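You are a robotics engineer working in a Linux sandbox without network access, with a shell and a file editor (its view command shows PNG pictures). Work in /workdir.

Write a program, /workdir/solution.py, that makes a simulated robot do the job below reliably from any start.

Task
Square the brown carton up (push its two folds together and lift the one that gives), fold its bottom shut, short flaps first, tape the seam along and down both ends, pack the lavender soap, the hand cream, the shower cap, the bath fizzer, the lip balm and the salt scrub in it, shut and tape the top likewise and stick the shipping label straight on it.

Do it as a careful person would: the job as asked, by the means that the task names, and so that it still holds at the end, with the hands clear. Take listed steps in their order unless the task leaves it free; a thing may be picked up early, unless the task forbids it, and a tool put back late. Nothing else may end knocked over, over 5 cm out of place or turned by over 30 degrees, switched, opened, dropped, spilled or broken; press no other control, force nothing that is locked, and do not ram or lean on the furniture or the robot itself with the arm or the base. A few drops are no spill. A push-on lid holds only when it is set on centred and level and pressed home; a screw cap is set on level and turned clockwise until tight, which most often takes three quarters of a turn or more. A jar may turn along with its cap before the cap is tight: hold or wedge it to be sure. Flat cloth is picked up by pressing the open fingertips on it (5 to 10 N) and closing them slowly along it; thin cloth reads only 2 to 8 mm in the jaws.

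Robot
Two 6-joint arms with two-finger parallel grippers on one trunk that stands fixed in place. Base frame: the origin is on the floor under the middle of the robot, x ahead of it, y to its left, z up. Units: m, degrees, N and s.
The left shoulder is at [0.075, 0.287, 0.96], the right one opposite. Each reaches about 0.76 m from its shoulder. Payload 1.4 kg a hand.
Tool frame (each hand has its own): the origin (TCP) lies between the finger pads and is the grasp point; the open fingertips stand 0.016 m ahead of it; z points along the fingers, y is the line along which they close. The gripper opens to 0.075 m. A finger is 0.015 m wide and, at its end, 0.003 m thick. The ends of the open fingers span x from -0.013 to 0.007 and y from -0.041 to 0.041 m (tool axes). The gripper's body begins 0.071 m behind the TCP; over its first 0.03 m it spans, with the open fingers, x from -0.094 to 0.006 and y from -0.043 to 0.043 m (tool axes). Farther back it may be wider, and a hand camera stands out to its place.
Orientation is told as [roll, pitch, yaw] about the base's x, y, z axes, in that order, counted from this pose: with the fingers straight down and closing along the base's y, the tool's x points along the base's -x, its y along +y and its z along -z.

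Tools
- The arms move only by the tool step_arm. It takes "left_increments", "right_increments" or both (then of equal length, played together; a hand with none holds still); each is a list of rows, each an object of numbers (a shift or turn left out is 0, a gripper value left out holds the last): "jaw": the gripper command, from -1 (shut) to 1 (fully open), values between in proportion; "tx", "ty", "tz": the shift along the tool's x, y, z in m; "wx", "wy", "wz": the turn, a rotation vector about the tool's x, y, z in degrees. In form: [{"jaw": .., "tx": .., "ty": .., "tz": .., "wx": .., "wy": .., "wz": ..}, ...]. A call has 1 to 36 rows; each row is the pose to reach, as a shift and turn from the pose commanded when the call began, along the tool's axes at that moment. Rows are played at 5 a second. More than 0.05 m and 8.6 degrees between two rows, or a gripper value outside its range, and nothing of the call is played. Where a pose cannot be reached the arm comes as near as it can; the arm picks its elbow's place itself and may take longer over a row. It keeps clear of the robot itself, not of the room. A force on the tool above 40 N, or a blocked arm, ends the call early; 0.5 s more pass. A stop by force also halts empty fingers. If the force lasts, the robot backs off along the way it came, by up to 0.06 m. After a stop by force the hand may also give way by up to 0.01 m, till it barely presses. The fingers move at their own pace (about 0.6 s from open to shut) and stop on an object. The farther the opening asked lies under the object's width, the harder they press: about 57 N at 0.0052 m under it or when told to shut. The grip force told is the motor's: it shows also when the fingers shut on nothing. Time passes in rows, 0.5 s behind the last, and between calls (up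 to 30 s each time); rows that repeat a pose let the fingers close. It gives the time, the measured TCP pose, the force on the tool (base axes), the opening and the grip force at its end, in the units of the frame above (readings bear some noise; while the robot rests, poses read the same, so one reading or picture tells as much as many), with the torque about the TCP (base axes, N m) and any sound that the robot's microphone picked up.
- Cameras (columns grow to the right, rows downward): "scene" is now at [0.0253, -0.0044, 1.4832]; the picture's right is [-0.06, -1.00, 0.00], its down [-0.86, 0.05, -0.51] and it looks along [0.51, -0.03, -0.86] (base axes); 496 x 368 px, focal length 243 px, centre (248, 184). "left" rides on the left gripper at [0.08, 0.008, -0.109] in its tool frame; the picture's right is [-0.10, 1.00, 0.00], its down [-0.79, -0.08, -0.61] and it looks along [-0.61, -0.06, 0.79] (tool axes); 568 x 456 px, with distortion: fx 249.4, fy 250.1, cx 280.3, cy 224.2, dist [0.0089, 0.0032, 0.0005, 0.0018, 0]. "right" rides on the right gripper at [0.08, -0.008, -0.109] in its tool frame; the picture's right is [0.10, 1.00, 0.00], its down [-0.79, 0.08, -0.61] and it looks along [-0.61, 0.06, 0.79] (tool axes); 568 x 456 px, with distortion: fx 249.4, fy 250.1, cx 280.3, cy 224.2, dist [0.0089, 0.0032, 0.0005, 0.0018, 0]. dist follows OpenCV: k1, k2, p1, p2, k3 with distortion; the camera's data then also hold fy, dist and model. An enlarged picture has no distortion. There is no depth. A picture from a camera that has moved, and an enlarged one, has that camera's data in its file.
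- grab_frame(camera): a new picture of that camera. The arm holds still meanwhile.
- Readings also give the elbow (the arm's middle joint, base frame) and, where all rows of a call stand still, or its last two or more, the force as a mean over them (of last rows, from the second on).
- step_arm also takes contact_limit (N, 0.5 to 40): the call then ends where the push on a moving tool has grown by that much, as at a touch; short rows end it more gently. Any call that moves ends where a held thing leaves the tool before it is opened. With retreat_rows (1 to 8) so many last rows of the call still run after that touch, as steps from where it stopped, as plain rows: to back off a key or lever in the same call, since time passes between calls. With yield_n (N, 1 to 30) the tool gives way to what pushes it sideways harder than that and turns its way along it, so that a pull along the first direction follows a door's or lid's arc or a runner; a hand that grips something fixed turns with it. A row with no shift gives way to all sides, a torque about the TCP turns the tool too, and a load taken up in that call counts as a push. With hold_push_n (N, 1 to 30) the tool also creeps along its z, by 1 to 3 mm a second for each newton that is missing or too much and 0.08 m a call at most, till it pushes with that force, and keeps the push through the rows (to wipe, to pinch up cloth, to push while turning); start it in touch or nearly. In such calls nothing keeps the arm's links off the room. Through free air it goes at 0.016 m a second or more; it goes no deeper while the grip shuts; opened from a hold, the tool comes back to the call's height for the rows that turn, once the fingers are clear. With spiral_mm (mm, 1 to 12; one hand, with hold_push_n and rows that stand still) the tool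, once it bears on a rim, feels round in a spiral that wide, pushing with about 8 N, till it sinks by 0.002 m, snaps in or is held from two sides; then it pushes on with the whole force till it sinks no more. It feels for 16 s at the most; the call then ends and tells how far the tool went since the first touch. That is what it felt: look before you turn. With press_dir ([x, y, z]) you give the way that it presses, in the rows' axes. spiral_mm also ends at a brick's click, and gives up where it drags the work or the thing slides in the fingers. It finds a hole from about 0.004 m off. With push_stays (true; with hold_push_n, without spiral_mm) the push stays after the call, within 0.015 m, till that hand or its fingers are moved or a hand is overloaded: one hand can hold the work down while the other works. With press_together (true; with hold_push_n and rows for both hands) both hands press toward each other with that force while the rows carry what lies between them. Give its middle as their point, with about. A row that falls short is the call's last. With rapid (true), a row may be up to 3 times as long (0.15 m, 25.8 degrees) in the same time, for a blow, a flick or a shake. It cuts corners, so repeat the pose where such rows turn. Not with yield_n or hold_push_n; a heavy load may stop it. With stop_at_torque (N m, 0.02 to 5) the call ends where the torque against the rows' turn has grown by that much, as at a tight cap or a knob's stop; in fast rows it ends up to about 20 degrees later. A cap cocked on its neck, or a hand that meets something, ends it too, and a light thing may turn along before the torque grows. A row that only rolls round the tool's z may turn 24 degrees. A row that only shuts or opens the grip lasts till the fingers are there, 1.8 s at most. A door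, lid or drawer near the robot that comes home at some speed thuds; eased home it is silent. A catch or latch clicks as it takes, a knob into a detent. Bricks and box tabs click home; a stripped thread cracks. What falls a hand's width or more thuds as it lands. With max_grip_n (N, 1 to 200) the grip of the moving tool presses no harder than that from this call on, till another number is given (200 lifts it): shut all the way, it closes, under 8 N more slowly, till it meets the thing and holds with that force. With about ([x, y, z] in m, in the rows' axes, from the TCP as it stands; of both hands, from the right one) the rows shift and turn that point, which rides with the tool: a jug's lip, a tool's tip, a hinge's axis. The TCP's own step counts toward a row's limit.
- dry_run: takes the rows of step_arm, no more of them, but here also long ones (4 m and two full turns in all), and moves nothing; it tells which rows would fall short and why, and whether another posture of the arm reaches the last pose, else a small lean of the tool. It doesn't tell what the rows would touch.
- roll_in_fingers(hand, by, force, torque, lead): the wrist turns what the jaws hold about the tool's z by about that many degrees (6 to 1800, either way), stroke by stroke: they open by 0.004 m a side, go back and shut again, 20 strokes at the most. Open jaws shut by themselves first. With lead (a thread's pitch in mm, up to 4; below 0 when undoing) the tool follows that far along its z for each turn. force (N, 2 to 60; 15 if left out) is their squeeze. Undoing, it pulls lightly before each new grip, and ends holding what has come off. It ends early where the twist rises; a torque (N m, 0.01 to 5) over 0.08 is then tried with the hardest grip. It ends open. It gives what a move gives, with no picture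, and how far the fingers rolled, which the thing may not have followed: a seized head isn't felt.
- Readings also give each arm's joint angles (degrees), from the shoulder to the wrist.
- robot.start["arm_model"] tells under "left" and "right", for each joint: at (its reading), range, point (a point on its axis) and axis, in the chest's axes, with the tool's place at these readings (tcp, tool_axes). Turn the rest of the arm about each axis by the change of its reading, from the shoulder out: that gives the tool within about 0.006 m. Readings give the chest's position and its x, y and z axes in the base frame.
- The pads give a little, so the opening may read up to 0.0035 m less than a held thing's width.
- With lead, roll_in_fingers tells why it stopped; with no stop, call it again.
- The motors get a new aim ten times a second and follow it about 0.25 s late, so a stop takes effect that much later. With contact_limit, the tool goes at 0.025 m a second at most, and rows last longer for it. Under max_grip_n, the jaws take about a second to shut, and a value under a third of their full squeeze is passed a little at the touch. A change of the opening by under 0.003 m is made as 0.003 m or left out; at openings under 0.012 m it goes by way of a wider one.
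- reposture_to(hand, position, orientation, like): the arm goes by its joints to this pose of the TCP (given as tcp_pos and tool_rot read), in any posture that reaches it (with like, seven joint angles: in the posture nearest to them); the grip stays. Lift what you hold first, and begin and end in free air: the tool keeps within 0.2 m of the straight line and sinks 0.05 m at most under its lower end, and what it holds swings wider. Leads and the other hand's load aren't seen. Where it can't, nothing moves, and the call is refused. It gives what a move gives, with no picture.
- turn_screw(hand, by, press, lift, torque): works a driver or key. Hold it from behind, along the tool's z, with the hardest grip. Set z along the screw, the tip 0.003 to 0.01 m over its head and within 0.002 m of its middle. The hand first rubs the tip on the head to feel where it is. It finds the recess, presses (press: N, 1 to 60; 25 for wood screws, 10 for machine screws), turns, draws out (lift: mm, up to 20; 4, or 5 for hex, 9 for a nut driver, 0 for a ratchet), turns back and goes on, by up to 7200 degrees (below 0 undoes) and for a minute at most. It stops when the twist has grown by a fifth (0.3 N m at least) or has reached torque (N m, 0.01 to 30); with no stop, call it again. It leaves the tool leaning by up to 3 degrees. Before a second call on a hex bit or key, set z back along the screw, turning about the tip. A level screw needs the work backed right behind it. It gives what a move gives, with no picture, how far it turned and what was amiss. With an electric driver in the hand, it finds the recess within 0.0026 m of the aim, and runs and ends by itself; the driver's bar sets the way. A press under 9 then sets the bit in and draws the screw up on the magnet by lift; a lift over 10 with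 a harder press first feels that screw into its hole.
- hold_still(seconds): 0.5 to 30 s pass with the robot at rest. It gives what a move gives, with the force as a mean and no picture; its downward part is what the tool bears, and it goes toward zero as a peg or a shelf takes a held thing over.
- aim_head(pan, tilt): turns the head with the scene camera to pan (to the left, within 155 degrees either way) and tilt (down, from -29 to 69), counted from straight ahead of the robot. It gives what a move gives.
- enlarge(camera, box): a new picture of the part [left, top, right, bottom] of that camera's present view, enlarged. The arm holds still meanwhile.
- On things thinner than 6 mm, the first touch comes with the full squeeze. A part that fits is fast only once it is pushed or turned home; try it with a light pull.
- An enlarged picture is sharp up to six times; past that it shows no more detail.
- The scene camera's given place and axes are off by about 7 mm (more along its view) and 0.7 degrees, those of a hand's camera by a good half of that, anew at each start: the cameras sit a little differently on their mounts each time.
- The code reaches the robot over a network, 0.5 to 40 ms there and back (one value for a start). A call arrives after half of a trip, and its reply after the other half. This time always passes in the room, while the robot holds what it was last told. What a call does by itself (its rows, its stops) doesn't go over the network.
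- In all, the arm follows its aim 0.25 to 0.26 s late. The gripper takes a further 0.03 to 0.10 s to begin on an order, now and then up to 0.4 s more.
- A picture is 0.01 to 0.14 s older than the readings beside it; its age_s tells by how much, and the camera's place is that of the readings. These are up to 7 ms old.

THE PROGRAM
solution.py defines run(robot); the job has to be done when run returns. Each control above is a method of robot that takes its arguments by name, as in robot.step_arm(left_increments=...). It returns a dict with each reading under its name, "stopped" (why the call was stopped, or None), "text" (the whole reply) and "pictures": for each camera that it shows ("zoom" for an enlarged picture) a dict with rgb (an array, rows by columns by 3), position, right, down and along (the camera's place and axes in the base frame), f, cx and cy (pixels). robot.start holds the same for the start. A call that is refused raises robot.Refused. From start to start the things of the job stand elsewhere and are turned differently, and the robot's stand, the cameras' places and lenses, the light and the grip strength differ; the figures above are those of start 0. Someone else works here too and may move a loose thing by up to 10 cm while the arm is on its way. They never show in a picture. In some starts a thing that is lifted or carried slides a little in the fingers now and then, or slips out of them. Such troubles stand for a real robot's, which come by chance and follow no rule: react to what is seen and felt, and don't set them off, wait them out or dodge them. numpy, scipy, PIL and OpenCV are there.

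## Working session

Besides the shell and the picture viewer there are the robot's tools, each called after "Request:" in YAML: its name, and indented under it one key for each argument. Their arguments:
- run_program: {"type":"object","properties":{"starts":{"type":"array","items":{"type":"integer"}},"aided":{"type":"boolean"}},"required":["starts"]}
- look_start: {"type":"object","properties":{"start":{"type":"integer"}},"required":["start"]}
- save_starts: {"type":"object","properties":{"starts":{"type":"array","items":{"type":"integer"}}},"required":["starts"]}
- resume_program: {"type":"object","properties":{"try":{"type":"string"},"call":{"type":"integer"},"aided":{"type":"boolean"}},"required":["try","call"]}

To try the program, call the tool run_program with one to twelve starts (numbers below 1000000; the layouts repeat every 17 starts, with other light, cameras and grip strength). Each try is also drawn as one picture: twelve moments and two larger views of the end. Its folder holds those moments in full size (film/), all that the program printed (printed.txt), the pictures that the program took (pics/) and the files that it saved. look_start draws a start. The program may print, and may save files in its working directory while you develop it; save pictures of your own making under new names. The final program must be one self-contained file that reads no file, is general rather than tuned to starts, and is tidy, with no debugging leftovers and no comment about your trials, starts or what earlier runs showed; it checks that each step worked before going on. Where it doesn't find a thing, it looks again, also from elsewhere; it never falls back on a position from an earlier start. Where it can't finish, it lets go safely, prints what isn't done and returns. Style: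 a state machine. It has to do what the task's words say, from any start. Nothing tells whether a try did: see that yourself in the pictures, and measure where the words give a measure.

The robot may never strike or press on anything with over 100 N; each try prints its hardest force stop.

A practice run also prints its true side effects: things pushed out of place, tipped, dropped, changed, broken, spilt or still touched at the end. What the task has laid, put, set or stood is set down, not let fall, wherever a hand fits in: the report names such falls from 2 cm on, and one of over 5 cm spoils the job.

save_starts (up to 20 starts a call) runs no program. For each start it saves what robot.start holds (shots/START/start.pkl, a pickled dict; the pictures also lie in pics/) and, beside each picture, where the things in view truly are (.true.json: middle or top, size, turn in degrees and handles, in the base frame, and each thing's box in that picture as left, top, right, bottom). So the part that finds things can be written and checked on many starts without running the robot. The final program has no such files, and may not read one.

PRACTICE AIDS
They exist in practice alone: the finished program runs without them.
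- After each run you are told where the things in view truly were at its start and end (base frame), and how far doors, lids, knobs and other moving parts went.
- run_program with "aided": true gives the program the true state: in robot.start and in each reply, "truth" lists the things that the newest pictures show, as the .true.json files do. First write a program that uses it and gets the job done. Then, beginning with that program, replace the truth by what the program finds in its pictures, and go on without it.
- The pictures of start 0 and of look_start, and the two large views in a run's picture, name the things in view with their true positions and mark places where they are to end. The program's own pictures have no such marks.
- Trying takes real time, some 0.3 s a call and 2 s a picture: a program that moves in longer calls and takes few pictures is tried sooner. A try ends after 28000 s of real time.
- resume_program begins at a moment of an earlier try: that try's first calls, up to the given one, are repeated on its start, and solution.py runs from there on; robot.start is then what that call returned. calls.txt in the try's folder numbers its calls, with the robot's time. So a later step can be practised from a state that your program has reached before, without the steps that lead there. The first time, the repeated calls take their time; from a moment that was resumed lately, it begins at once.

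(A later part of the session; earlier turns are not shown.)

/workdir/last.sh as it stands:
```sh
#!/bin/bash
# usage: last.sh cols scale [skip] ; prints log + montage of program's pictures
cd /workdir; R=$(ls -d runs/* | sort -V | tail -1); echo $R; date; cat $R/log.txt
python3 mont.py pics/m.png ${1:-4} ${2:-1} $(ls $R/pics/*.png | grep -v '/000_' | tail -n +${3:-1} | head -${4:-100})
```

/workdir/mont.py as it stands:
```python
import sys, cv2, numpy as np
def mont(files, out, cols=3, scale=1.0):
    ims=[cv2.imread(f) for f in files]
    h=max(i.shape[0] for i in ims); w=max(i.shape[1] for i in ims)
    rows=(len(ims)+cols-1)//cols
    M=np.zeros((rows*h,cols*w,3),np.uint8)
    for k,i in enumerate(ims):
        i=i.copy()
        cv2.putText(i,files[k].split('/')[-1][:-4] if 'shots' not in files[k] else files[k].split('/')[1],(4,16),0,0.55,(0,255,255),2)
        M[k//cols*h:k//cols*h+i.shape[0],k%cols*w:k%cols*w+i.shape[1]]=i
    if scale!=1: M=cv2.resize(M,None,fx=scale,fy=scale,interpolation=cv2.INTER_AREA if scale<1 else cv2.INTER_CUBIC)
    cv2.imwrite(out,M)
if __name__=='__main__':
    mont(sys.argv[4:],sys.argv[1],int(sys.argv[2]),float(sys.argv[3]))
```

```bash
cd /workdir/src; cat d_carton.py f_flaps.py g_tape.py dev_rig.py lib.py x1.py x2.py
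```

```text
# ------------------------------------------------------- the carton's shape

HALF = V(0.11, 0.075)      # half the inner length and width
FLAP, CARD = 0.075, 0.0035
WALL = 0.101               # height of the long walls; the short ones end CREASE lower at the shut end
CREASE = 0.007
FAR, LEFT, NEAR, RIGHT = range(4)


def flap_frame(S, rim, which, deg):
    """A flap of the standing carton S: origin in the middle of its crease, z up the flap, x out of its outer face."""
    return S @ flat(0, 0, 90 * which, 0) @ pose([HALF[which % 2], 0, rim - CREASE * (1 - which % 2)], spin(1, -deg))


def carton_blocks(S, rim, angles, solid=False):
    out = [block(S, (-0.115, -0.08, 0), (0.115, 0.08, rim))] if solid else []
    for k, deg in enumerate(angles):
        w = HALF[1 - k % 2]
        if deg is not None:
            out.append(block(flap_frame(S, rim, k, deg), (0, -w, 0), (0.004, w, FLAP)))
        if not solid:
            out.append(block(flap_frame(S, rim, k, 0), (0, -w, -rim), (0.004, w, 0)))
    return out


def crease_short(g, h, S, rim, which, other, skew):
    """A hand's fingertips bend a short flap well past square, so that it stays more than half shut.

    They start apart, which turns a skewed end wall square before the flap's corners can catch on the long flaps."""
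    steps = (-22 - skew, -12, -3, 5, 13, 22, 32, 45, 60, 75, 90, 105, 119, 131)
    frames = [flap_frame(S, rim, which, a) for a in steps]
    points = [at(F, [0.005, np.interp(a, [60, 100], [-0.036, 0]), 0.054]) for a, F in zip(steps, frames)]

    def angles(a):
        return (a, 0, other, 0) if which == FAR else (other, 0, a, 0)

    def off_face(k, R):
        y = R[:, :, 1] @ frames[max(k, 2)][:3, :3]
        return (steps[k] < 50) * ((y[:, 0] / 0.2) ** 2 + (np.maximum(np.abs(y[:, 2]) - 0.35, 0) / 0.1) ** 2)

    scenes = [carton_blocks(S, rim, angles(max(a, -10) + (20 if a < 50 else 5))) for a in steps]
    path = trace(h, points, scenes, [g.body(OTHER[h])], width=0.03, cost_of=off_face)
    for k in range(8):
        y, n = path[k][:3, 1], frames[max(k, 2)][:3, 0]
        path[k] = about(path[k], points[k], np.cross(n, y), np.degrees(np.arcsin(y @ n)))
    check(h, path[:8], width=0.04, other=g.body(OTHER[h]))  # dev
    g.travel(h, path[0], carton_blocks(S, rim, angles(0), solid=True), width=0.04)
    for a, b in ((1, 3), (3, 5), (5, 8), (8, 11), (11, 14)):
        if a == 8:
            g.grip(h, 0)
        g.follow({h: path[a:b]}, hold=[OTHER[h]])
        g.show(steps[b - 1], F=S); g.snap(at(S, Z * rim))  # dev
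    g.relax(h)
    g.relax(OTHER[h])
    g.move({h: [shifted(T, points[-1] * (1, 1, 0) - p * (1, 1, 0)) for T, p in zip(path[11:5:-1], points[11:5:-1])]}, v=0.1)


def bar(S, rim, up=0.0, lean=8, y=0.022):
    """The left tool with the slanting edge of its shut fingers lying along the seam."""
    R = S[:3, :3] @ spin(0, -lean) @ axes([cos(50), 0, -sin(50)], x=Z)
    return tip(at(S, [0.058, y, rim + up]), R)


def release(g, h):
    """Lets go of a pinched flap and draws the fingers off it."""
    g.relax(h)
    g.grip(h, 0.035)
    T = g.aim[h]
    ends = [shifted(about(T, tip_of(T), T[:3, 1], deg), Z * 0.04) for deg in range(-30, 31, 5)]
    best = choose(h, [[blend(T, E, 0.5), E] for E in ends], [[]], 0.035, g.body(OTHER[h]), np.abs(np.linspace(-0.3, 0.3, 13)))
    g.move({h: ends[best]}, v=0.08)


NOTCH = V(-0.03, 0, -0.016)   # on the slanting edge of the shut fingers
SWING = {8: 18, 16: 18, 24: 15, 33: 11, 42: 8, 52: 6, 64: 5, 75: 5, 86: 5}   # a long flap's angles, and the force at each


def edge_path(S, rim, which, x, start, azimuth, lean):
    """Tool poses that come down on a long flap's edge with the fingers' slanting edge and swing it shut."""
    R, path = spin(2, azimuth) @ spin(0, lean) @ axes([-cos(48), 0, -sin(48)], x=Z), []
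    for a in (start, *SWING):
        edge = at(flap_frame(S, rim, which, a), [CARD / 2, x if which == RIGHT else -x, FLAP + 0.001])
        path.append(pose(edge, flap_frame(S, rim, which, max(-10, a - 80))[:3, :3] @ R) @ pose(-NOTCH))
    return [shifted(path[0], 0.035 * Z), shifted(path[0], 0.008 * Z)] + path


def plan_edge(h, S, rim, which, start, places, other, angles):
    keys = [(x, az, lean) for x in places for az in range(-60, 61, 5) for lean in range(-30, 31, 10)]
    options = [edge_path(S, rim, which, x, start, az, lean) for x, az, lean in keys]
    cost = V(*[(az / 150) ** 2 + (lean / 80) ** 2 for _, az, lean in keys])
    return options[choose(h, [P[:9] for P in options], [carton_blocks(S, rim, angles)], other=other, cost=cost)]


def crease_long(g, h, path, midway=lambda: None):
    """Bends a long flap flat and lets it come back. The force is steep, so that the light carton neither slides nor tips."""
    g.follow({h: path[1]}, v=0.06)
    g.settle(h)
    for T, (deg, force) in zip(path[2:], [(0, 12), *SWING.items()]):
        g.push[h] = -force * Z
        g.move({h: T}, v=0.05)
        if deg == 52:
            midway()
        if deg in (24, 52, 86): g.show(deg, F=S_[0]); g.snap(tip_of(T))  # dev
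    g.push[h] = np.zeros(3)
    g.move({h: path[-2:5:-1] + [shifted(path[6], Z * up) for up in (0.01, 0.04)]}, v=0.06)


def face_arc(S, rim, which, x, start, reach=0.054):
    """The way of a fingertip that presses a creased long flap flat."""
    along = x if which == RIGHT else -x
    return np.array([at(flap_frame(S, rim, which, a), [0.006, along, reach]) for a in np.linspace(start - 16, 90, 7)])


def shut_long(g, S, rim, start, keep_clear):
    """Presses both long flaps flat and leaves the right hand on them, with a finger on each."""
    turns = [S[:3, :3] @ spin(2, across) @ spin(1, lean) @ DOWN for across in range(30, 56, 5) for lean in range(-50, -19, 5)]
    options, arc = [], face_arc(S, rim, RIGHT, 0.055, start) + 0.004 * Z
    for R in turns:
        y = R[:, 1] * np.sign(R[:, 1] @ S[:3, 1])
        width = min(0.075, 0.042 / (y @ S[:3, 1]))
        options.append([tip(p + y * (width + 0.003) / 2, R) for p in arc])
    best = choose('right', options, [[block(S, (-0.115, -0.08, 0), (0.115, 0.08, rim))]], 0.06, keep_clear)
    right, width = options[best], min(0.075, 0.042 / abs(turns[best][:, 1] @ S[:3, 1]))
    log(S[:3, :3].T @ turns[best], width)  # dev
    scenes = [carton_blocks(S, rim, (None, a + 8, None, start)) for a in np.linspace(start, 90, 7)]
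    left = trace('left', face_arc(S, rim, LEFT, -0.05, start), scenes, [arm_at('right', right[-1], width)])
    blocks = carton_blocks(S, rim, (None, start, None, start), True)
    g.travel('left', left[0], blocks, width=0)
    g.settle('left')
    g.move({'left': left[1:]}, v=0.05)
    g.push['left'] = -9 * Z
    g.follow({'left': [left[-1]] * 2})
    g.show('L2', F=S); g.snap(at(S, Z * rim))  # dev
    g.travel('right', right[0], carton_blocks(S, rim, (None, 90, None, start), True), width=width)
    g.settle('right')
    g.move({'right': right[1:]}, v=0.05)
    g.push['right'] = -15 * Z
    g.follow({'right': [right[-1]] * 2})
    g.show('both', F=S); g.snap(at(S, Z * rim))  # dev
    g.relax('left')
    g.move({'left': shifted(g.aim['left'], 0.05 * Z)}, v=0.06)
    g.follow({'right': [right[-1]] * 2})


def pinch(g, h, S, rim, which, places, blocks):
    """Takes hold of a standing long flap, to keep the carton in place."""
    F = flap_frame(S, rim, which, 0)
    spots = [at(F, [CARD / 2, x if which == RIGHT else -x, FLAP - 0.025]) for x in places]
    turns = [F[:3, :3] @ spin(0, slope) @ spin(2, flip) @ DOWN for slope in range(-50, 51, 10) for flip in (90, -90)]
    options = [[tip(spot + Z * up, R) for up in (0.04, 0)] for R in turns for spot in spots]
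    above, hold = options[choose(h, options, [blocks], 0.04, g.body(OTHER[h]))]
    g.travel(h, above, blocks, width=0.04)
    g.follow({h: [above, hold]}, v=0.05)
    g.grip(h, 0)
    if not 0.0015 < g.width(h) < 0.007:
        raise Trouble('the flap is not between the fingers')
    g.relax(h)
    g.push[h] = -3 * Z


ROLLER = 0.012             # radius; the gun's frame lies in its middle, x from the handle to the nose, y toward the roll
ROLL = V(-0.105, 0.058, 0)
GUN_HALF, GUN_MASS = 0.029, 0.42


def gun_blocks(G):
    return [block(G, (-0.29, 0.025, -0.018), (-0.15, 0.047, 0.018)), block(G, (-0.16, 0.003, -GUN_HALF), (-0.05, 0.113, GUN_HALF)),
            block(G, (-0.06, -0.013, -GUN_HALF), (0.013, 0.04, GUN_HALF))]


GUN_BALLS = np.array([(0, 0, z, 0.016) for z in (-0.015, 0.015)] + [(-0.04, 0.025, 0, 0.03), (*ROLL, 0.06)] + [(x, 0.036, 0, 0.02) for x in (-0.21, -0.245, -0.275)])


def gun_grasp(roll=180, pitch=0):
    """The left tool on the gun's handle, in the gun's frame; for taping its camera is toward the nose."""
    return pose([-0.18 if roll else -0.235, 0.036, -0.005], spin(1, -pitch) @ spin(2, roll) @ DOWN)


def gun_load(grasp):
    T = inv(grasp)
    return Load(np.c_[at(T, GUN_BALLS[:, :3]), GUN_BALLS[:, 3]], GUN_MASS, at(T, [-0.11, 0.045, 0]), T[:3, 3])


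def take_gun(g, G, grasp, blocks):
    T = G @ grasp
    g.travel('left', shifted(T, 0.07 * Z), blocks + gun_blocks(G), width=0.05)
    g.follow({'left': [shifted(T, 0.035 * Z), T]}, v=0.06)
    g.settle('left')
    g.grip('left', 0, rows=5)
    g.show('gun', ['left'])  # dev
    g.load['left'] = gun_load(grasp)
    g.move({'left': shifted(T, 0.04 * Z)}, v=0.06)


def lay_gun(g, G, grasp):
    T = G @ grasp
    g.follow({'left': [shifted(T, 0.02 * Z), shifted(T, 0.008 * Z)]}, v=0.05)
    g.load['left'], g.bias['left'] = EMPTY, np.zeros(6)
    g.move({'left': T}, v=0.03, rest=1)
    g.grip('left', 0.05)
    g.move({'left': shifted(T, 0.07 * Z)}, v=0.08)


def gun_pose(S, x, z, tilt):
    """The gun over the seam with its roller at x, z; with no tilt it points straight down."""
    return S @ pose([x, 0, z], spin(1, tilt) @ np.column_stack([-Z, -X, Y]))


def roll_along(g, S, steps, normal, force, pull=2.0):
    """Leads the roller through steps of (x, z, tilt) in the carton's frame, pressing on the face with that normal (x, z)."""
    g.push['left'] = -force * S[:3, :3] @ V(normal[0], 0, normal[1])
    g.drag['left'] = pull * S[:3, :3] @ V(normal[1], 0, -normal[0])
    for x, z, tilt in steps:
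        g.follow({'left': gun_pose(S, x, z, tilt) @ gun_grasp()}, v=0.08, w=25, most=5)
        g.show((round(x, 3), round(z, 3), tilt), F=S)  # dev


def step_aside(g, S, rim):
    """The right hand leaves the seam to the roller and holds the carton down beside it."""
    lane = [block(S, (-0.3, -GUN_HALF, rim + 0.02), (0.4, 0.1, 0.6)), block(S, (-0.115, -0.08, 0), (0.115, 0.08, rim))]
    now = g.aim['right'][:3, :3]
    options = [[tip(at(S, [0.01, -0.058, rim + 0.008]), R)] for R in POSTURES]
    T = options[choose('right', options, [lane], cost=(3 - (POSTURES * now).sum((1, 2))) / 2)][0]
    g.relax('right')
    g.move({'right': shifted(g.aim['right'], 0.025 * Z)}, v=0.06)
    g.move({'right': shifted(T, 0.025 * Z)}, v=0.1, width={'right': 0})
    g.follow({'right': shifted(T, 0.006 * Z)}, v=0.05)
    g.push['right'] = -15 * Z
    g.follow({'right': [T, T]}, v=0.04)
import pickle, os, time
np.set_printoptions(precision=4, suppress=True, linewidth=170)
def log(*a):
    with open('log.txt', 'a') as f: print(*a, file=f)
def each(run, name):
    with open(f'/workdir/runs/{run}/{name}.pkl', 'rb') as f:
        while True:
            try: yield pickle.load(f)
            except EOFError: return
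def cam_pose(pic): return pose(pic['position'], np.column_stack([pic['right'], pic['down'], pic['along']]))
def proj(pic, p):
    d = at(inv(cam_pose(pic)), p)
    return np.stack([pic['cx'] + pic['f'] * d[..., 0] / d[..., 2], pic['cy'] + pic.get('fy', pic['f']) * d[..., 1] / d[..., 2]], -1)
ZERO11 = {'left': V(-0.14, 0.47, -0.63, 2.5, -0.18, -1.65), 'right': V(-0.12, 0.0, 0.12, 1.37, -0.19, -0.53)}
def mm(p): return (np.asarray(p) * 1000).round().astype(int)
class Dev(Arms):
    KEEP = ('zero', 'bias', 'push', 'drag', 'sent', 'aim', 'n', 'truth')
    def __init__(self, robot):
        self.n = 0; self.truth = {}; super().__init__(robot)
    def call(self, name, **kw):
        with open('states.pkl', 'ab') as f: pickle.dump({k: getattr(self, k) for k in self.KEEP}, f)
        r = super().call(name, **kw); self.n += 1
        if 'truth' in r and r['pictures']:
            self.fresh = r['truth']
            for t in r['truth']: self.truth[t['name']] = t
            with open('truth.pkl', 'ab') as f: pickle.dump((self.n, name, r['truth']), f)
        if name == 'step_arm':
            extra = [l for l in r['text'].split('\n') if not l.startswith(('t:', 'stops so far', 'left_', 'right_', 'chest', 'head', 'left joints', 'right joints'))]
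            if extra: log('   call', self.n, '|', ' / '.join(extra).replace("the force on the tool changed by as much as was asked; the commanded pose now lies on the row's line, as far along as the tool got", 'CONTACT')[:300])
        return r
    def mark(self, name, **kw):
        log('MARK', name, self.n); pickle.dump(({k: getattr(self, k) for k in self.KEEP}, kw), open(f'mark_{name}.pkl', 'wb'))
    def restore(self, run, name):
        d, kw = pickle.load(open(f'/workdir/runs/{run}/mark_{name}.pkl', 'rb')); d.pop('load', 0); self.__dict__.update(d); return kw
    def back(self, run, n): self.__dict__.update(next(d for d in each(run, 'states') if d['n'] == n))
    def old(self, run, n):
        for k, cmd, r in each(run, 'rec'):
            if k <= n: self.sent = dict(cmd)
        for k, name, things in each(run, 'truth'):
            if k <= n: self.truth.update({t['name']: t for t in things})
        self.n = n; self.zero = ZERO11; self.aim = {h: self.tcp(h) for h in HANDS}
    def show(self, tag='', hands=HANDS, F=None):
        out = []
        for h in hands:
            T = self.tcp(h); R = np.eye(3) if F is None else F[:3, :3].T; p = at(T, self.load[h].point); p = p if F is None else at(inv(F), p)
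            out.append(f"{h[0]} {mm(p)} e{mm(-R @ self.error(h))} {gap(T, self.aim[h])[1]:.0f}d F{(R @ self.force(h)).round().astype(int)} w{self.width(h) * 1000:.0f}")
        log(f'[{self.n}] {tag}', ' | '.join(out))
    def snap(self, p, times=2.5, tag=''):
        if not hasattr(self, 'pic'): self.pic = self.call('grab_frame', camera='scene')['pictures']['scene']
        u, v = proj(self.pic, p); H, W = self.pic['rgb'].shape[:2]; a, b = W / times / 2, H / times / 2
        u = np.clip(u, a, W - a); v = np.clip(v, b, H - b)
        self.call('enlarge', camera='scene', box=[int(u - a), int(v - b), int(u + a), int(v + b)]); self.tell(tag)
    def peek(self, h, tag=''):
        pic = self.call('grab_frame', camera=h)['pictures'][h]; self.tell(tag); return pic
    def tell(self, tag=''):
        out = []
        for t in self.fresh:
            if t['name'].startswith('brown carton') and 'now' in t: out.append(f"{''.join(w[0] for w in t['name'][13:].replace(' flap','').replace('bottom','Bottom').replace('top','Top').split())}={t['now']:.0f}")
            elif t['name'] == 'brown carton': out.append(f"{mm(t['centre'])}y{t['yaw']:.0f}t{t.get('tilt','')}")
            elif 'tape' in t['name']: out.append(f"{t['name']} {mm(t['centre'])} y{t['yaw']:.0f} t{t['tilt']} z{mm(t['foot_top_z'])}")
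        log('     ', tag, ' '.join(sorted(out)))
def check(h, Ts, blocks=(), width=0.0, other=None, tag=''):
    Q, room = ik(h, np.array(Ts))
    log('   check', tag, h, 'room', room.round(), 'clear', mm(clearance(*balls(h, Q, hand_balls(width, False)), FIXED[:3] + list(blocks))), 'apart', mm(clearance(*balls(h, Q, hand_balls(width)), [], other)) if other is not None else '')
def true_stand(g, th=90):
    c = g.truth['brown carton']; R = turn(Z, c['yaw'] + 180)
    return pose(V(*c['centre'][:2], TABLE) + R @ V(-0.075 * cos(th), -0.075 * sin(th) - 0.00175, 0), R)
def true_gun(g):
    t = g.truth.get('red tape gun', {'centre': [0.441, 0.409], 'yaw': 1}); return flat(*t['centre'][:2], t['yaw'], TABLE + GUN_HALF) @ pose([0.136, -0.053, 0])
def run(robot):
    g = Dev(robot)
    try: trial(g)
    except Trouble as e:
        log('TROUBLE', e); g.show()
import glob, json
for f in sorted(glob.glob('/workdir/src/[a-z]_*.py')) + ['/workdir/src/dev_rig.py']: exec(open(f).read())
exec(open('/workdir/dev/tools.py').read().split('\n', 1)[1])
log = print
def trial(g):
    d=g.restore('048_start11','ready'); S=d['S']; rim=0.176; C=at(S,Z*rim); g.load['left']=gun_load(gun_grasp()); top=rim+0.0155; e=0.1255
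    g.move({'left':gun_pose(S,-0.14,rim-0.055,0)@gun_grasp()}); g.settle('left')
    roll_along(g,S,[(-e,rim-.055,0)]*2,(-1,0),4,0)
    roll_along(g,S,[(-e,rim-.035,0),(-e,rim-.012,0)],(-1,0),4)
    roll_along(g,S,[(-e,rim+.005,0),(-e,top+.003,0)],(-1,0),3)
    roll_along(g,S,[(-.105,top,0)],(0,1),2)
    roll_along(g,S,[(-.085,top,0),(-.07,top,0)],(0,1),6); g.snap(C,1.8)
    g.relax('left'); g.push['left']=-6*Z; g.move({'left':g.aim['left']}); g.mark('top',**d)
    step_aside(g,S,rim); g.show('aside',F=S); g.snap(C,1.8)
    roll_along(g,S,[(x,top,a) for x,a in ((-.04,8),(-.01,19),(.02,30),(.05,42),(.08,53),(.1,62))],(0,1),6); g.snap(C,1.8); g.peek('right')
    roll_along(g,S,[(.115,top,64),(e+.003,top,64)],(0,1),3)
    roll_along(g,S,[(e,rim-.005,64)],(1,0),2)
    roll_along(g,S,[(e,rim-.02,64),(e,rim-.04,64),(e,rim-.055,64)],(1,0),4); g.snap(C,1.8); g.peek('right'); g.mark('down',**d)
    for x,z,a in [(e+.002,rim-.055,50),(e+.006,rim-.057,40),(e+.010,rim-.06,30),(e+.015,rim-.063,20),(e+.02,rim-.07,15)]:
        roll_along(g,S,[(x,z,a)],(1,0),3)
    g.snap(C,1.8); g.forget('left')
    for x,z in ((e+.04,rim-.07),(e+.04,rim+.05)):
        g.move({'left':gun_pose(S,x,z,20)@gun_grasp()},v=.05); g.show('off',F=S)
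    g.relax('right'); g.move({'right':shifted(g.aim['right'],Z*.05-Y*.05)},v=.06); g.snap(C,1.8); g.peek('right')
def trial(g):
    g.restore('038_start11','two'); rim=0.176; release(g,'right'); g.snap(V(.4,0,.92)); S=true_stand(g,90); C=at(S,Z*rim)
    low=bar(S,rim,-0.012); out=[bar(S,rim,0.02,10),shifted(bar(S,rim,0.07,20),S[:3,1]*0.015),shifted(bar(S,rim,0.12,35),S[:3,1]*0.04)]
    O=[arm_at('left',low)]*7+[arm_at('left',out[-1])]*4
    P=long_path(g,'right',S,rim,RIGHT,0.03,O,0)
    blocks=carton_blocks(S,rim,(65,0,65,0),True)
    g.travel('right',P[0],blocks,width=0)
    check('left',[low]+out,carton_blocks(S,rim,(None,0,None,35)),other=g.body('right'))
    g.travel('left',bar(S,rim,0.05,10),blocks,width=0)
    g.follow({'left':[bar(S,rim,0.03,8),bar(S,rim,0.01),low,low]}); g.show('bar',F=S); g.snap(C); g.peek('right')
    for a,b in ((1,4),(4,7)):
        g.follow({'right':P[a:b]},hold=['left']); g.show(b,F=S); g.snap(C)
    g.relax('left'); g.move({'left':out},v=0.08); g.show('out',F=S); g.snap(C)
    g.follow({'right':P[7:]}); g.show('L1',F=S); g.snap(C)
    g.push['right']=-Z*15; g.follow({'right':[P[-1]]*2}); g.show('L1',F=S); g.snap(C); g.mark('L1',S=S)
```

```bash
cd /workdir; cat dev/s1.py dev/s2.py
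```

```text
def tip(p, R, side=0.0):
    """Tool pose whose fingertip (or the one at tool y = side) is at p."""
    return pose(np.asarray(p, float) - R @ V(0, side, 0.016), R)
def tip_of(T, side=0.0): return at(T, [0, side, 0.016])
def carton_frame(g):
    t = g.truth['brown carton']; c = t['centre']
    return pose([c[0], c[1], TABLE], turn(Z, t['yaw'] + 90))
def touch(g, h, d, dist, limit=4):
    r = g.go(**{h: shifted(g.cmd[h], np.asarray(d) * dist)}, v=0.02, contact_limit=limit)
    return bool(r['stopped'])
def park(g):
    g.call('aim_head', pan=0, tilt=55)
    g.swing(PARK['left'], PARK['right'])
def drag(g, C, D):
    spots = {'left': V(0, 0.08, 0.008), 'right': V(0, -0.13, 0.012)}
    def hands(F, up): return [tip(at(F, spots[h]) + Z * up, F[:3, :3] @ turn(X, -30 * SIDE[h]) @ turn(Y, -10) @ R0) for h in HANDS]
    g.swing(*hands(C, 0.12), jaws={h: -1 for h in HANDS})
    g.go(*hands(C, 0.012))
    drop = {}
    for h, T in zip(HANDS, hands(C, 0)):
        touch(g, h, -Z, 0.025, 3); drop[h] = g.tcp(h)[:3, 3] - T[:3, 3]
    g.show('pressed')
    pull = [unit(b[:3, 3] - a[:3, 3] + 1e-9) for a, b in zip(hands(C, 0), hands(D, 0))]
    way = [[loaded(h, shifted(T, drop[h]), 3 * d - 6 * Z) for h, T, d in zip(HANDS, hands(blend(C, D, s), 0), pull)] for s in np.linspace(0, 1, 5)]
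    both(g, way, v=0.06, w=15, rest=1); g.show('dragged')
    g.go(*[shifted(T, drop[h]) for h, T in zip(HANDS, hands(D, 0.004))], v=0.03)
    g.go(*hands(D, 0.08))
def lean(C, deg): return axes(turn(C[:3, 0], deg) @ -Z, x=-C[:3, 0])
def corner(th):
    t = np.radians(th)
    return V(0, -0.11 - 0.15 * np.cos(t), 0.0035 + 0.15 * np.sin(t))
def square(g, C, shift, F0=30):
    ex, ey = C[:3, 0], C[:3, 1]
    def L(y, z): return tip(at(C, [0, y, z]), lean(C, -35))
    def Rt(y, z, deg=5): return tip(at(C, [0, y, z]), lean(C, deg))
    def where(h): return at(inv(C), tip_of(g.tcp(h)))
    g.go(L(0.128, 0.07), Rt(-0.28, 0.07), jaws={'left': -1, 'right': -1})
    g.go(L(0.128, 0.012), Rt(-0.28, 0.012), v=0.1)
    z0 = {}
    for h in HANDS:
        touch(g, h, -Z, 0.025); z0[h] = where(h)[2]
    log('table', z0)
    zl, zr = z0['left'] + 0.0015, z0['right'] + 0.004
    cl, cr = zl, zr
    g.go(L(0.125, cl + 0.006), Rt(-0.277, cr + 0.006), v=0.05)
    for k in range(3):
        g.go(L(0.125 - 0.004 * k, cl), Rt(-0.277 + 0.004 * k, cr), v=0.05)
        cl += 0.7 * (zl - where('left')[2]); cr += 0.7 * (zr - where('right')[2])
    g.go(L(0.108, cl), Rt(-0.26, cr), v=0.03, rest=1); log('in', where('left'), where('right'), g.force('left'), g.force('right'))
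    def stage(th, F, part=0, up=0, back=0):
        y = shift * part; t = np.radians(th)
        under = np.interp(th, [10, 50, 105, 135], [0.005, 0.012, 0.012, 0.026])
        p = corner(th) + turn(X, min(-12, 90 - th)) @ V(0, -np.interp(th, [0, 60], [0.002, 0.006]), -under)
        A = tip(at(C, [0, 0.11 + y + up * 0.4 + back, cl + up]), lean(C, -35 - 25 * part)); B = Rt(p[1] + y, p[2] + cr - 0.004)
        return loaded('left', A, -ey * F - Z * F * 0.05), loaded('right', B, ey * F - Z * np.interp(th, [5, 90, 135], [0, 3, 4]))
    for seq in (((2, F0),), ((5, F0), (9, F0 * 0.9), (15, 20)), ((25, 14), (40, 10), (55, 7), (70, 6, 0, 0.002), (85, 5, 0, 0.012)), ((92, 5, 0.5, 0.015), (100, 4, 1, 0.015)), ((110, 4, 1, 0.015, 0.003), (118, 3, 1, 0.015, 0.006)), ((126, 2, 1, 0.015, 0.015), (136, 1, 1, 0.015, 0.03))):
        both(g, [stage(*s) for s in seq], v=0.06, rest=1); log(seq[-1], where('left'), where('right'), g.force('left'), g.force('right'))
        snap(g, at(C, [0, -0.03, 0.06]))
    g.go(None, [stage(t, 0, 1)[1] for t in (122, 110, 97, 85, 70)], v=0.08)
    g.go(shifted(g.cmd['left'], ey * 0.02 + Z * 0.08), shifted(g.cmd['right'], -ey * 0.04)); snap(g, at(C, [0, -0.03, 0.06]))
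def fork(C, th, W=0.045, deg=22):
    t, l = np.radians(max(th, 90 - deg)), np.radians(deg)
    dy = W * np.cos(l) - 0.0035 / np.sin(t) + (W * np.sin(l) - 0.0035) / np.tan(t)
    return tip(at(C, corner(th) + V(0, dy, 0.0035)), lean(C, deg), W / 2)
def overbend(g, C, th0):
    ey = C[:3, 1]; A = tip(at(C, [0, 0.115, 0.008]), lean(C, -40))
    F = fork(C, th0)
    g.go(shifted(A, ey * 0.02 + Z * 0.02), shifted(F, Z * 0.03 - ey * 0.015), jaws={'right': 0.045 / 0.0375 - 1})
    g.go([shifted(A, ey * 0.01), A], [shifted(F, Z * 0.003 - ey * 0.012), F], v=0.06); snap(g, at(C, [0, -0.03, 0.06]))
    def stage(th, H, N): return loaded('right', fork(C, th), ey * H - Z * N)
    g.go(None, [stage(t, 4, np.interp(t, [70, 100], [1, 7])) for t in np.linspace(th0 + 8, 104, 5)], v=0.08, rest=1); g.show('104'); snap(g, at(C, [0, -0.03, 0.06]))
    g.go([shifted(A, ey * 0.05 + Z * 0.03), shifted(A, ey * 0.12 + Z * 0.13)], v=0.12)
    g.go(None, [stage(t, 0, 7) for t in (112, 120, 128, 135)], v=0.06, rest=1); g.show('135'); snap(g, at(C, [0, -0.03, 0.06]))
    g.go(None, [stage(t, 0, n) for t, n in ((125, 3), (112, 3), (100, 2), (90, 0), (80, -6), (72, -12))], v=0.06); g.show('80')
    g.go(None, shifted(g.cmd['right'], Z * 0.04 - ey * 0.06)); snap(g, at(C, [0, -0.03, 0.06]))
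def true_base(g):
    M = true_middle(g); th = np.radians(180 - g.truth['brown carton back wall']['now'])
    p = at(M, [0, 0.075 * np.cos(th), 0]); p[2] = TABLE
    return pose(p, M[:3, :3]), np.degrees(th)
def true_frame(g):
    i = g.truth['brown carton inside']; C = pose([*i['top'][:2], TABLE], turn(Z, i['yaw'] + 90))
    return shifted(C, C[:3, 0] * 0.0445)
def true_middle(g):
    seen = {t['name'][13:]: t for t in g.fresh if t['name'].startswith('brown carton')}
    w = seen['back wall']; ex = -np.array(w['axis']); ex *= np.sign(ex[0]); th = np.radians(180 - w['now'])
    R = axes(Z, x=ex)
    return pose(np.array(w['centre']) + R @ V(0, 0.075 * np.cos(th), -0.075 * np.sin(th) - 0.00175), R)
def clasp(M, phase, off=0.0, force=0.0, slope=33):
    """Both tools with their open fingertips on the end walls of a carton whose middle is the frame M."""
    out = []
    for h in HANDS:
        s = SIDE[h]
        R = M[:3, :3] @ turn(Y, phase) @ axes([0, -s * np.cos(np.radians(slope)), -np.sin(np.radians(slope))], x=Z)
        T = tip(at(M, [0, s * (0.1155 + off), 0]), R)
        out.append(loaded(h, T, -s * force * M[:3, 1]) if force else T)
    return out
def both(g, way, **kw): return g.go([w[0] for w in way], [w[1] for w in way], **kw)
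def quarter(g, A, B, sense=1, F=8):
    p0, p1 = (-55, 35)[::sense]
    g.swing(*clasp(shifted(A, Z * 0.08), p0, 0.05), jaws={h: 0.6 for h in HANDS})
    both(g, [clasp(A, p0, 0.035), clasp(A, p0, 0.012)], v=0.1)
    off = -0.004
    for k in range(5):
        both(g, [clasp(A, p0, off, F)], v=0.03, rest=2)
        got = (g.force('left') - g.force('right')) @ A[:3, 1] / 2; log('off', off, got, np.linalg.norm(tip_of(g.tcp('left')) - tip_of(g.tcp('right'))))
        if got > F - 1.5: break
        off -= np.clip((F - got) * 0.0005, 0.002, 0.005)
    g.show('clasp'); snap(g, A[:3, 3])
    way = []
    for s in np.linspace(0, 1, 10):
        M = blend(A, B, s); M[2, 3] = TABLE + 0.17
        way.append(clasp(M, p0 + (p1 - p0) * s, off, F))
    both(g, way, v=0.1, w=30, rest=1); g.show('turned'); snap(g, B[:3, 3])
    both(g, [clasp(B, p1, off, F)], v=0.04, rest=1); g.show('down'); snap(g, B[:3, 3])
    both(g, [clasp(B, p1, off), clasp(B, p1, 0.04)], v=0.05); snap(g, B[:3, 3])

def tube(M): return [block(M, (-0.128, -0.13, -0.08), (0.128, 0.13, 0.08))]
def stand_up(g, M, th, S):
    """M: middle of the lying tube; S: frame on the table under the standing carton, x along the seam."""
    t = np.radians(th); h = 'right'
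    W = M @ pose([0, -0.075 * np.cos(t), 0.075 * np.sin(t) + 0.00175])
    def G(depth, slope=0, up=0): return pose([-0.1255, -0.02, up], turn(Y, slope)) @ tip([depth, 0, 0], turn(Z, 10) @ axes(X, x=-Y))
    travel(g, 'left', PARK['left'], tube(M))
    travel(g, h, W @ G(-0.03, 42, 0.008), tube(M), jaw=0.5)
    check(h, [W @ G(0.022, 42, 0.008)], width=0.056)
    g.go(None, W @ G(0.022, 42, 0.008), v=0.08, rest=1); g.show('in', [h]); snap(g, M[:3, 3])
    for w, up in ((0.04, 0.014), (0.025, 0.025), (0, 0.045)):
        g.go(None, W @ G(0.022, 42, up), v=0.03, jaws={h: w / 0.0375 - 1}, rest=2); g.show('grip', [h]); snap(g, M[:3, 3])
    E = S @ pose([0, -0.075 * np.sin(t) - 0.00175, 0.1255], np.column_stack([-Z, X, -Y]))
    A = W @ G(0.022, 42) @ inv(G(0.022)); way = []
    for s in np.linspace(0, 1, 7):
        U = blend(A, E, s)
        low = at(U, [[x, y, z] for x in (-0.126, 0.126) for y in (-0.11, 0.14) for z in (0, -0.155)])[:, 2].min()
        way.append(shifted(U, Z * (TABLE + 0.03 - low)) @ G(0.022))
    check(h, way)
    g.go(None, way[:3], v=0.1, w=35); snap(g, M[:3, 3])
    g.go(None, way[3:], v=0.12, w=35); snap(g, S[:3, 3] + Z * 0.12)
    g.go(None, E @ G(0.022), v=0.04, rest=1); g.show('down', [h]); snap(g, S[:3, 3] + Z * 0.12)
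    g.grip(h, 0.03)
    g.go(None, E @ G(-0.02), v=0.08)
    travel(g, h, PARK[h], [block(S, (-0.13, -0.085, 0), (0.13, 0.085, 0.252))]); snap(g, S[:3, 3] + Z * 0.12)
```

```bash
cd /workdir; ./last.sh 3 1
```

```text
runs/050_start11
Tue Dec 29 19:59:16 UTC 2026
[238] (-0.126, 0.121, 0) l [-133    0  119] e[-7  0 -2] 2d F[ 5  3 -1] w22 | r [ 25   7 182] e[-1  3 -4] 1d F[  0   0 -14] w65
[239] (-0.126, 0.121, 0) l [-133    1  120] e[-8  1 -1] 1d F[2 3 2] w22 | r [ 25   7 182] e[-1  3 -4] 1d F[  0   1 -14] w65
   call 240 | heard: rip
[240] (-0.126, 0.141, 0) l [-133   -7  149] e[-8 -7  8] 2d F[4 1 3] w22 | r [ 25   7 182] e[-1  3 -4] 1d F[  0   1 -14] w65
   call 241 | heard: rip
[241] (-0.126, 0.164, 0) l [-133   -2  168] e[-7 -2  4] 1d F[5 0 2] w22 | r [ 25   7 182] e[-1  3 -4] 1d F[  1   1 -15] w65
[242] (-0.126, 0.181, 0) l [-108    0  187] e[17  0  6] 5d F[0 0 2] w22 | r [ 25   7 182] e[-1  3 -4] 1d F[  0   0 -15] w65
[243] (-0.126, 0.195, 0) l [-89   7 193] e[36  7 -1] 5d F[1 0 1] w22 | r [ 25   7 182] e[-1  3 -4] 1d F[  0   0 -14] w65
   call 244 | heard: rip
[244] (-0.105, 0.192, 0) l [-83  10 187] e[22 10 -5] 3d F[ 1  2 -4] w22 | r [ 25   7 182] e[-1  3 -4] 1d F[  1   1 -14] w65
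[245] (-0.085, 0.192, 0) l [-78   4 187] e[ 7  4 -5] 1d F[ 1 -1 -7] w22 | r [ 25   7 182] e[-1  3 -4] 1d F[ -1   0 -15] w65
   call 246 | heard: rip
[246] (-0.07, 0.192, 0) l [-71   1 186] e[-1  1 -5] 1d F[ 1 -1 -4] w22 | r [ 25   7 182] e[-2  3 -4] 1d F[ -1   0 -14] w65
       [348  82 866]y-144t90 bB=90 bw=92 fB=90 fT=2 rB=90 red tape gun [ 300  -55 1072] y-40 t91 z[ 918 1226] rw=88
MARK top 249
   choose right 2070 room 34 clear 15 apart 9000
[254] aside l [-71   3 187] e[0 1 1] 0d F[ 0  1 -7] w22 | r [ 10 -55 183] e[ 0  3 -1] 1d F[  2  -1 -13] w0
       [349  82 866]y-144t90 bB=90 bw=92 fB=90 rB=90 rT=-0 red tape gun [ 299  -53 1072] y-49 t91 z[ 918 1226] rw=88
   call 256 | heard: rip
[256] (-0.04, 0.192, 8) l [-26   8 186] e[14  8 -6] 3d F[ 1 -2 -3] w22 | r [ 10 -55 184] e[0 3 0] 1d F[  2   0 -14] w0
   call 257 | heard: rip
[257] (-0.01, 0.192, 19) l [ -8   3 186] e[ 2  3 -6] 1d F[ 2 -3 -3] w22 | r [ 10 -55 184] e[0 3 0] 1d F[  1  -1 -14] w0
   call 258 | heard: rip
[258] (0.02, 0.192, 30) l [ 17   1 185] e[-3  1 -6] 1d F[ 1 -1 -7] w22 | r [ 10 -55 183] e[ 0  3 -1] 1d F[  1  -1 -14] w0
   call 259 | heard: rip
[259] (0.05, 0.192, 42) l [ 44   2 185] e[-6  2 -6] 2d F[ 2  1 -7] w22 | r [  9 -55 183] e[-1  3 -1] 1d F[  0   0 -15] w0
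   call 260 | heard: rip
[260] (0.08, 0.192, 53) l [ 76   0 184] e[-4  0 -7] 1d F[ 4 -2 -5] w22 | r [  9 -55 183] e[-1  3 -1] 1d F[  0  -1 -15] w0
   call 261 | heard: rip
[261] (0.1, 0.192, 62) l [ 98   0 185] e[-2  0 -7] 1d F[ 5 -2 -7] w22 | r [  9 -55 183] e[-1  3 -1] 1d F[  1   0 -14] w0
       [349  81 866]y-144t90 bB=90 bw=92 fB=90 lB=90 rB=90 red tape gun [ 565  134 1042] y-143 t90 z[ 914 1170] rw=88
       [349  81 866]y-144t90 bB=90 bT=1 bw=92 fB=90 lB=90 rB=90 red tape gun [ 565  134 1042] y-143 t90 z[ 914 1170]
[264] (0.115, 0.192, 64) l [123   0 174] e[  8   0 -18] 3d F[ 3 -2 -1] w22 | r [  9 -55 184] e[-1  3  0] 1d F[  1   0 -13] w0
[265] (0.129, 0.192, 64) l [136  -1 166] e[  8  -1 -26] 3d F[ 4 -2  1] w22 | r [  9 -55 184] e[-1  3  0] 1d F[  1   0 -14] w0
[266] (0.126, 0.171, 64) l [113   9 149] e[-12   9 -22] 3d F[ 0 -1 -1] w22 | r [  9 -55 184] e[-1  3  0] 1d F[  0  -1 -14] w0
   call 267 | heard: rip
[267] (0.126, 0.156, 64) l [110   5 149] e[-15   5  -7] 2d F[-7  2  2] w22 | r [ 10 -55 184] e[0 3 0] 1d F[  1  -1 -14] w0
[268] (0.126, 0.136, 64) l [110   2 142] e[-16   2   6] 1d F[-2  1 -2] w22 | r [  9 -55 184] e[-1  3  0] 1d F[  0   0 -14] w0
[269] (0.126, 0.121, 64) l [110   0 128] e[-16   0   7] 1d F[-2  0 -2] w22 | r [  9 -55 184] e[-1  3  0] 1d F[  0   0 -15] w0
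       [345  79 866]y-143t90 bB=90 bw=92 fB=90 lB=90 lw=88 rB=90 red tape gun [579 146 984] y-144 t91 z[ 859 1108]
       [345  79 866]y-143t90 bB=90 bw=92 fB=90 lB=90 lw=88 rB=90 red tape gun [579 146 984] y-144 t91 z[ 859 1108]
MARK down 271
[272] (0.128, 0.121, 50) l [111  -1 124] e[-17  -1   3] 1d F[-3  0  0] w22 | r [ 10 -55 184] e[0 3 0] 1d F[  0   0 -14] w0
   call 273 | heard: snap
[273] (0.132, 0.119, 40) l [112   1 125] e[-20   1   6] 1d F[-6  3  1] w22 | r [ 10 -55 184] e[0 3 0] 1d F[  1   0 -14] w0
[274] (0.136, 0.116, 30) l [119  -1 118] e[-16  -1   2] 0d F[-3  3  1] w22 | r [  9 -55 184] e[-1  3  0] 1d F[  0   0 -13] w0
[275] (0.141, 0.113, 20) l [134  -2 119] e[-7 -2  6] 2d F[-5  1 -2] w22 | r [  9 -55 184] e[-1  3  0] 1d F[  0   0 -14] w0
[276] (0.145, 0.106, 15) l [148  -6 116] e[ 3 -6 10] 3d F[-6  1 -5] w22 | r [  9 -55 184] e[-1  3  0] 1d F[  0   0 -14] w0
       [345  79 866]y-143t90 bB=90 bT=1 bw=92 fB=90 rB=90 red tape gun [ 509   94 1012] y-131 t93 z[ 847 1176] rw=88
[278] off l [166   3 108] e[0 3 2] 1d F[ 3 -1  0] w22 | r [  9 -55 184] e[-1  3  0] 1d F[  0   1 -15] w0
[279] off l [165   3 223] e[-1  3 -3] 1d F[0 0 1] w22 | r [  9 -55 184] e[-1  3  0] 1d F[  0  -1 -14] w0
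       [345  79 866]y-143t90 bB=90 bw=92 fB=90 lB=90 rB=90 red tape gun [ 534  115 1121] y-142 t91 z[ 955 1287] rw=88
       [345  79 866]y-143t90 bB=90 bw=92 fB=90 lB=90 rB=90 red tape gun [ 534  115 1121] y-142 t91 z[ 955 1287] rw=88
```

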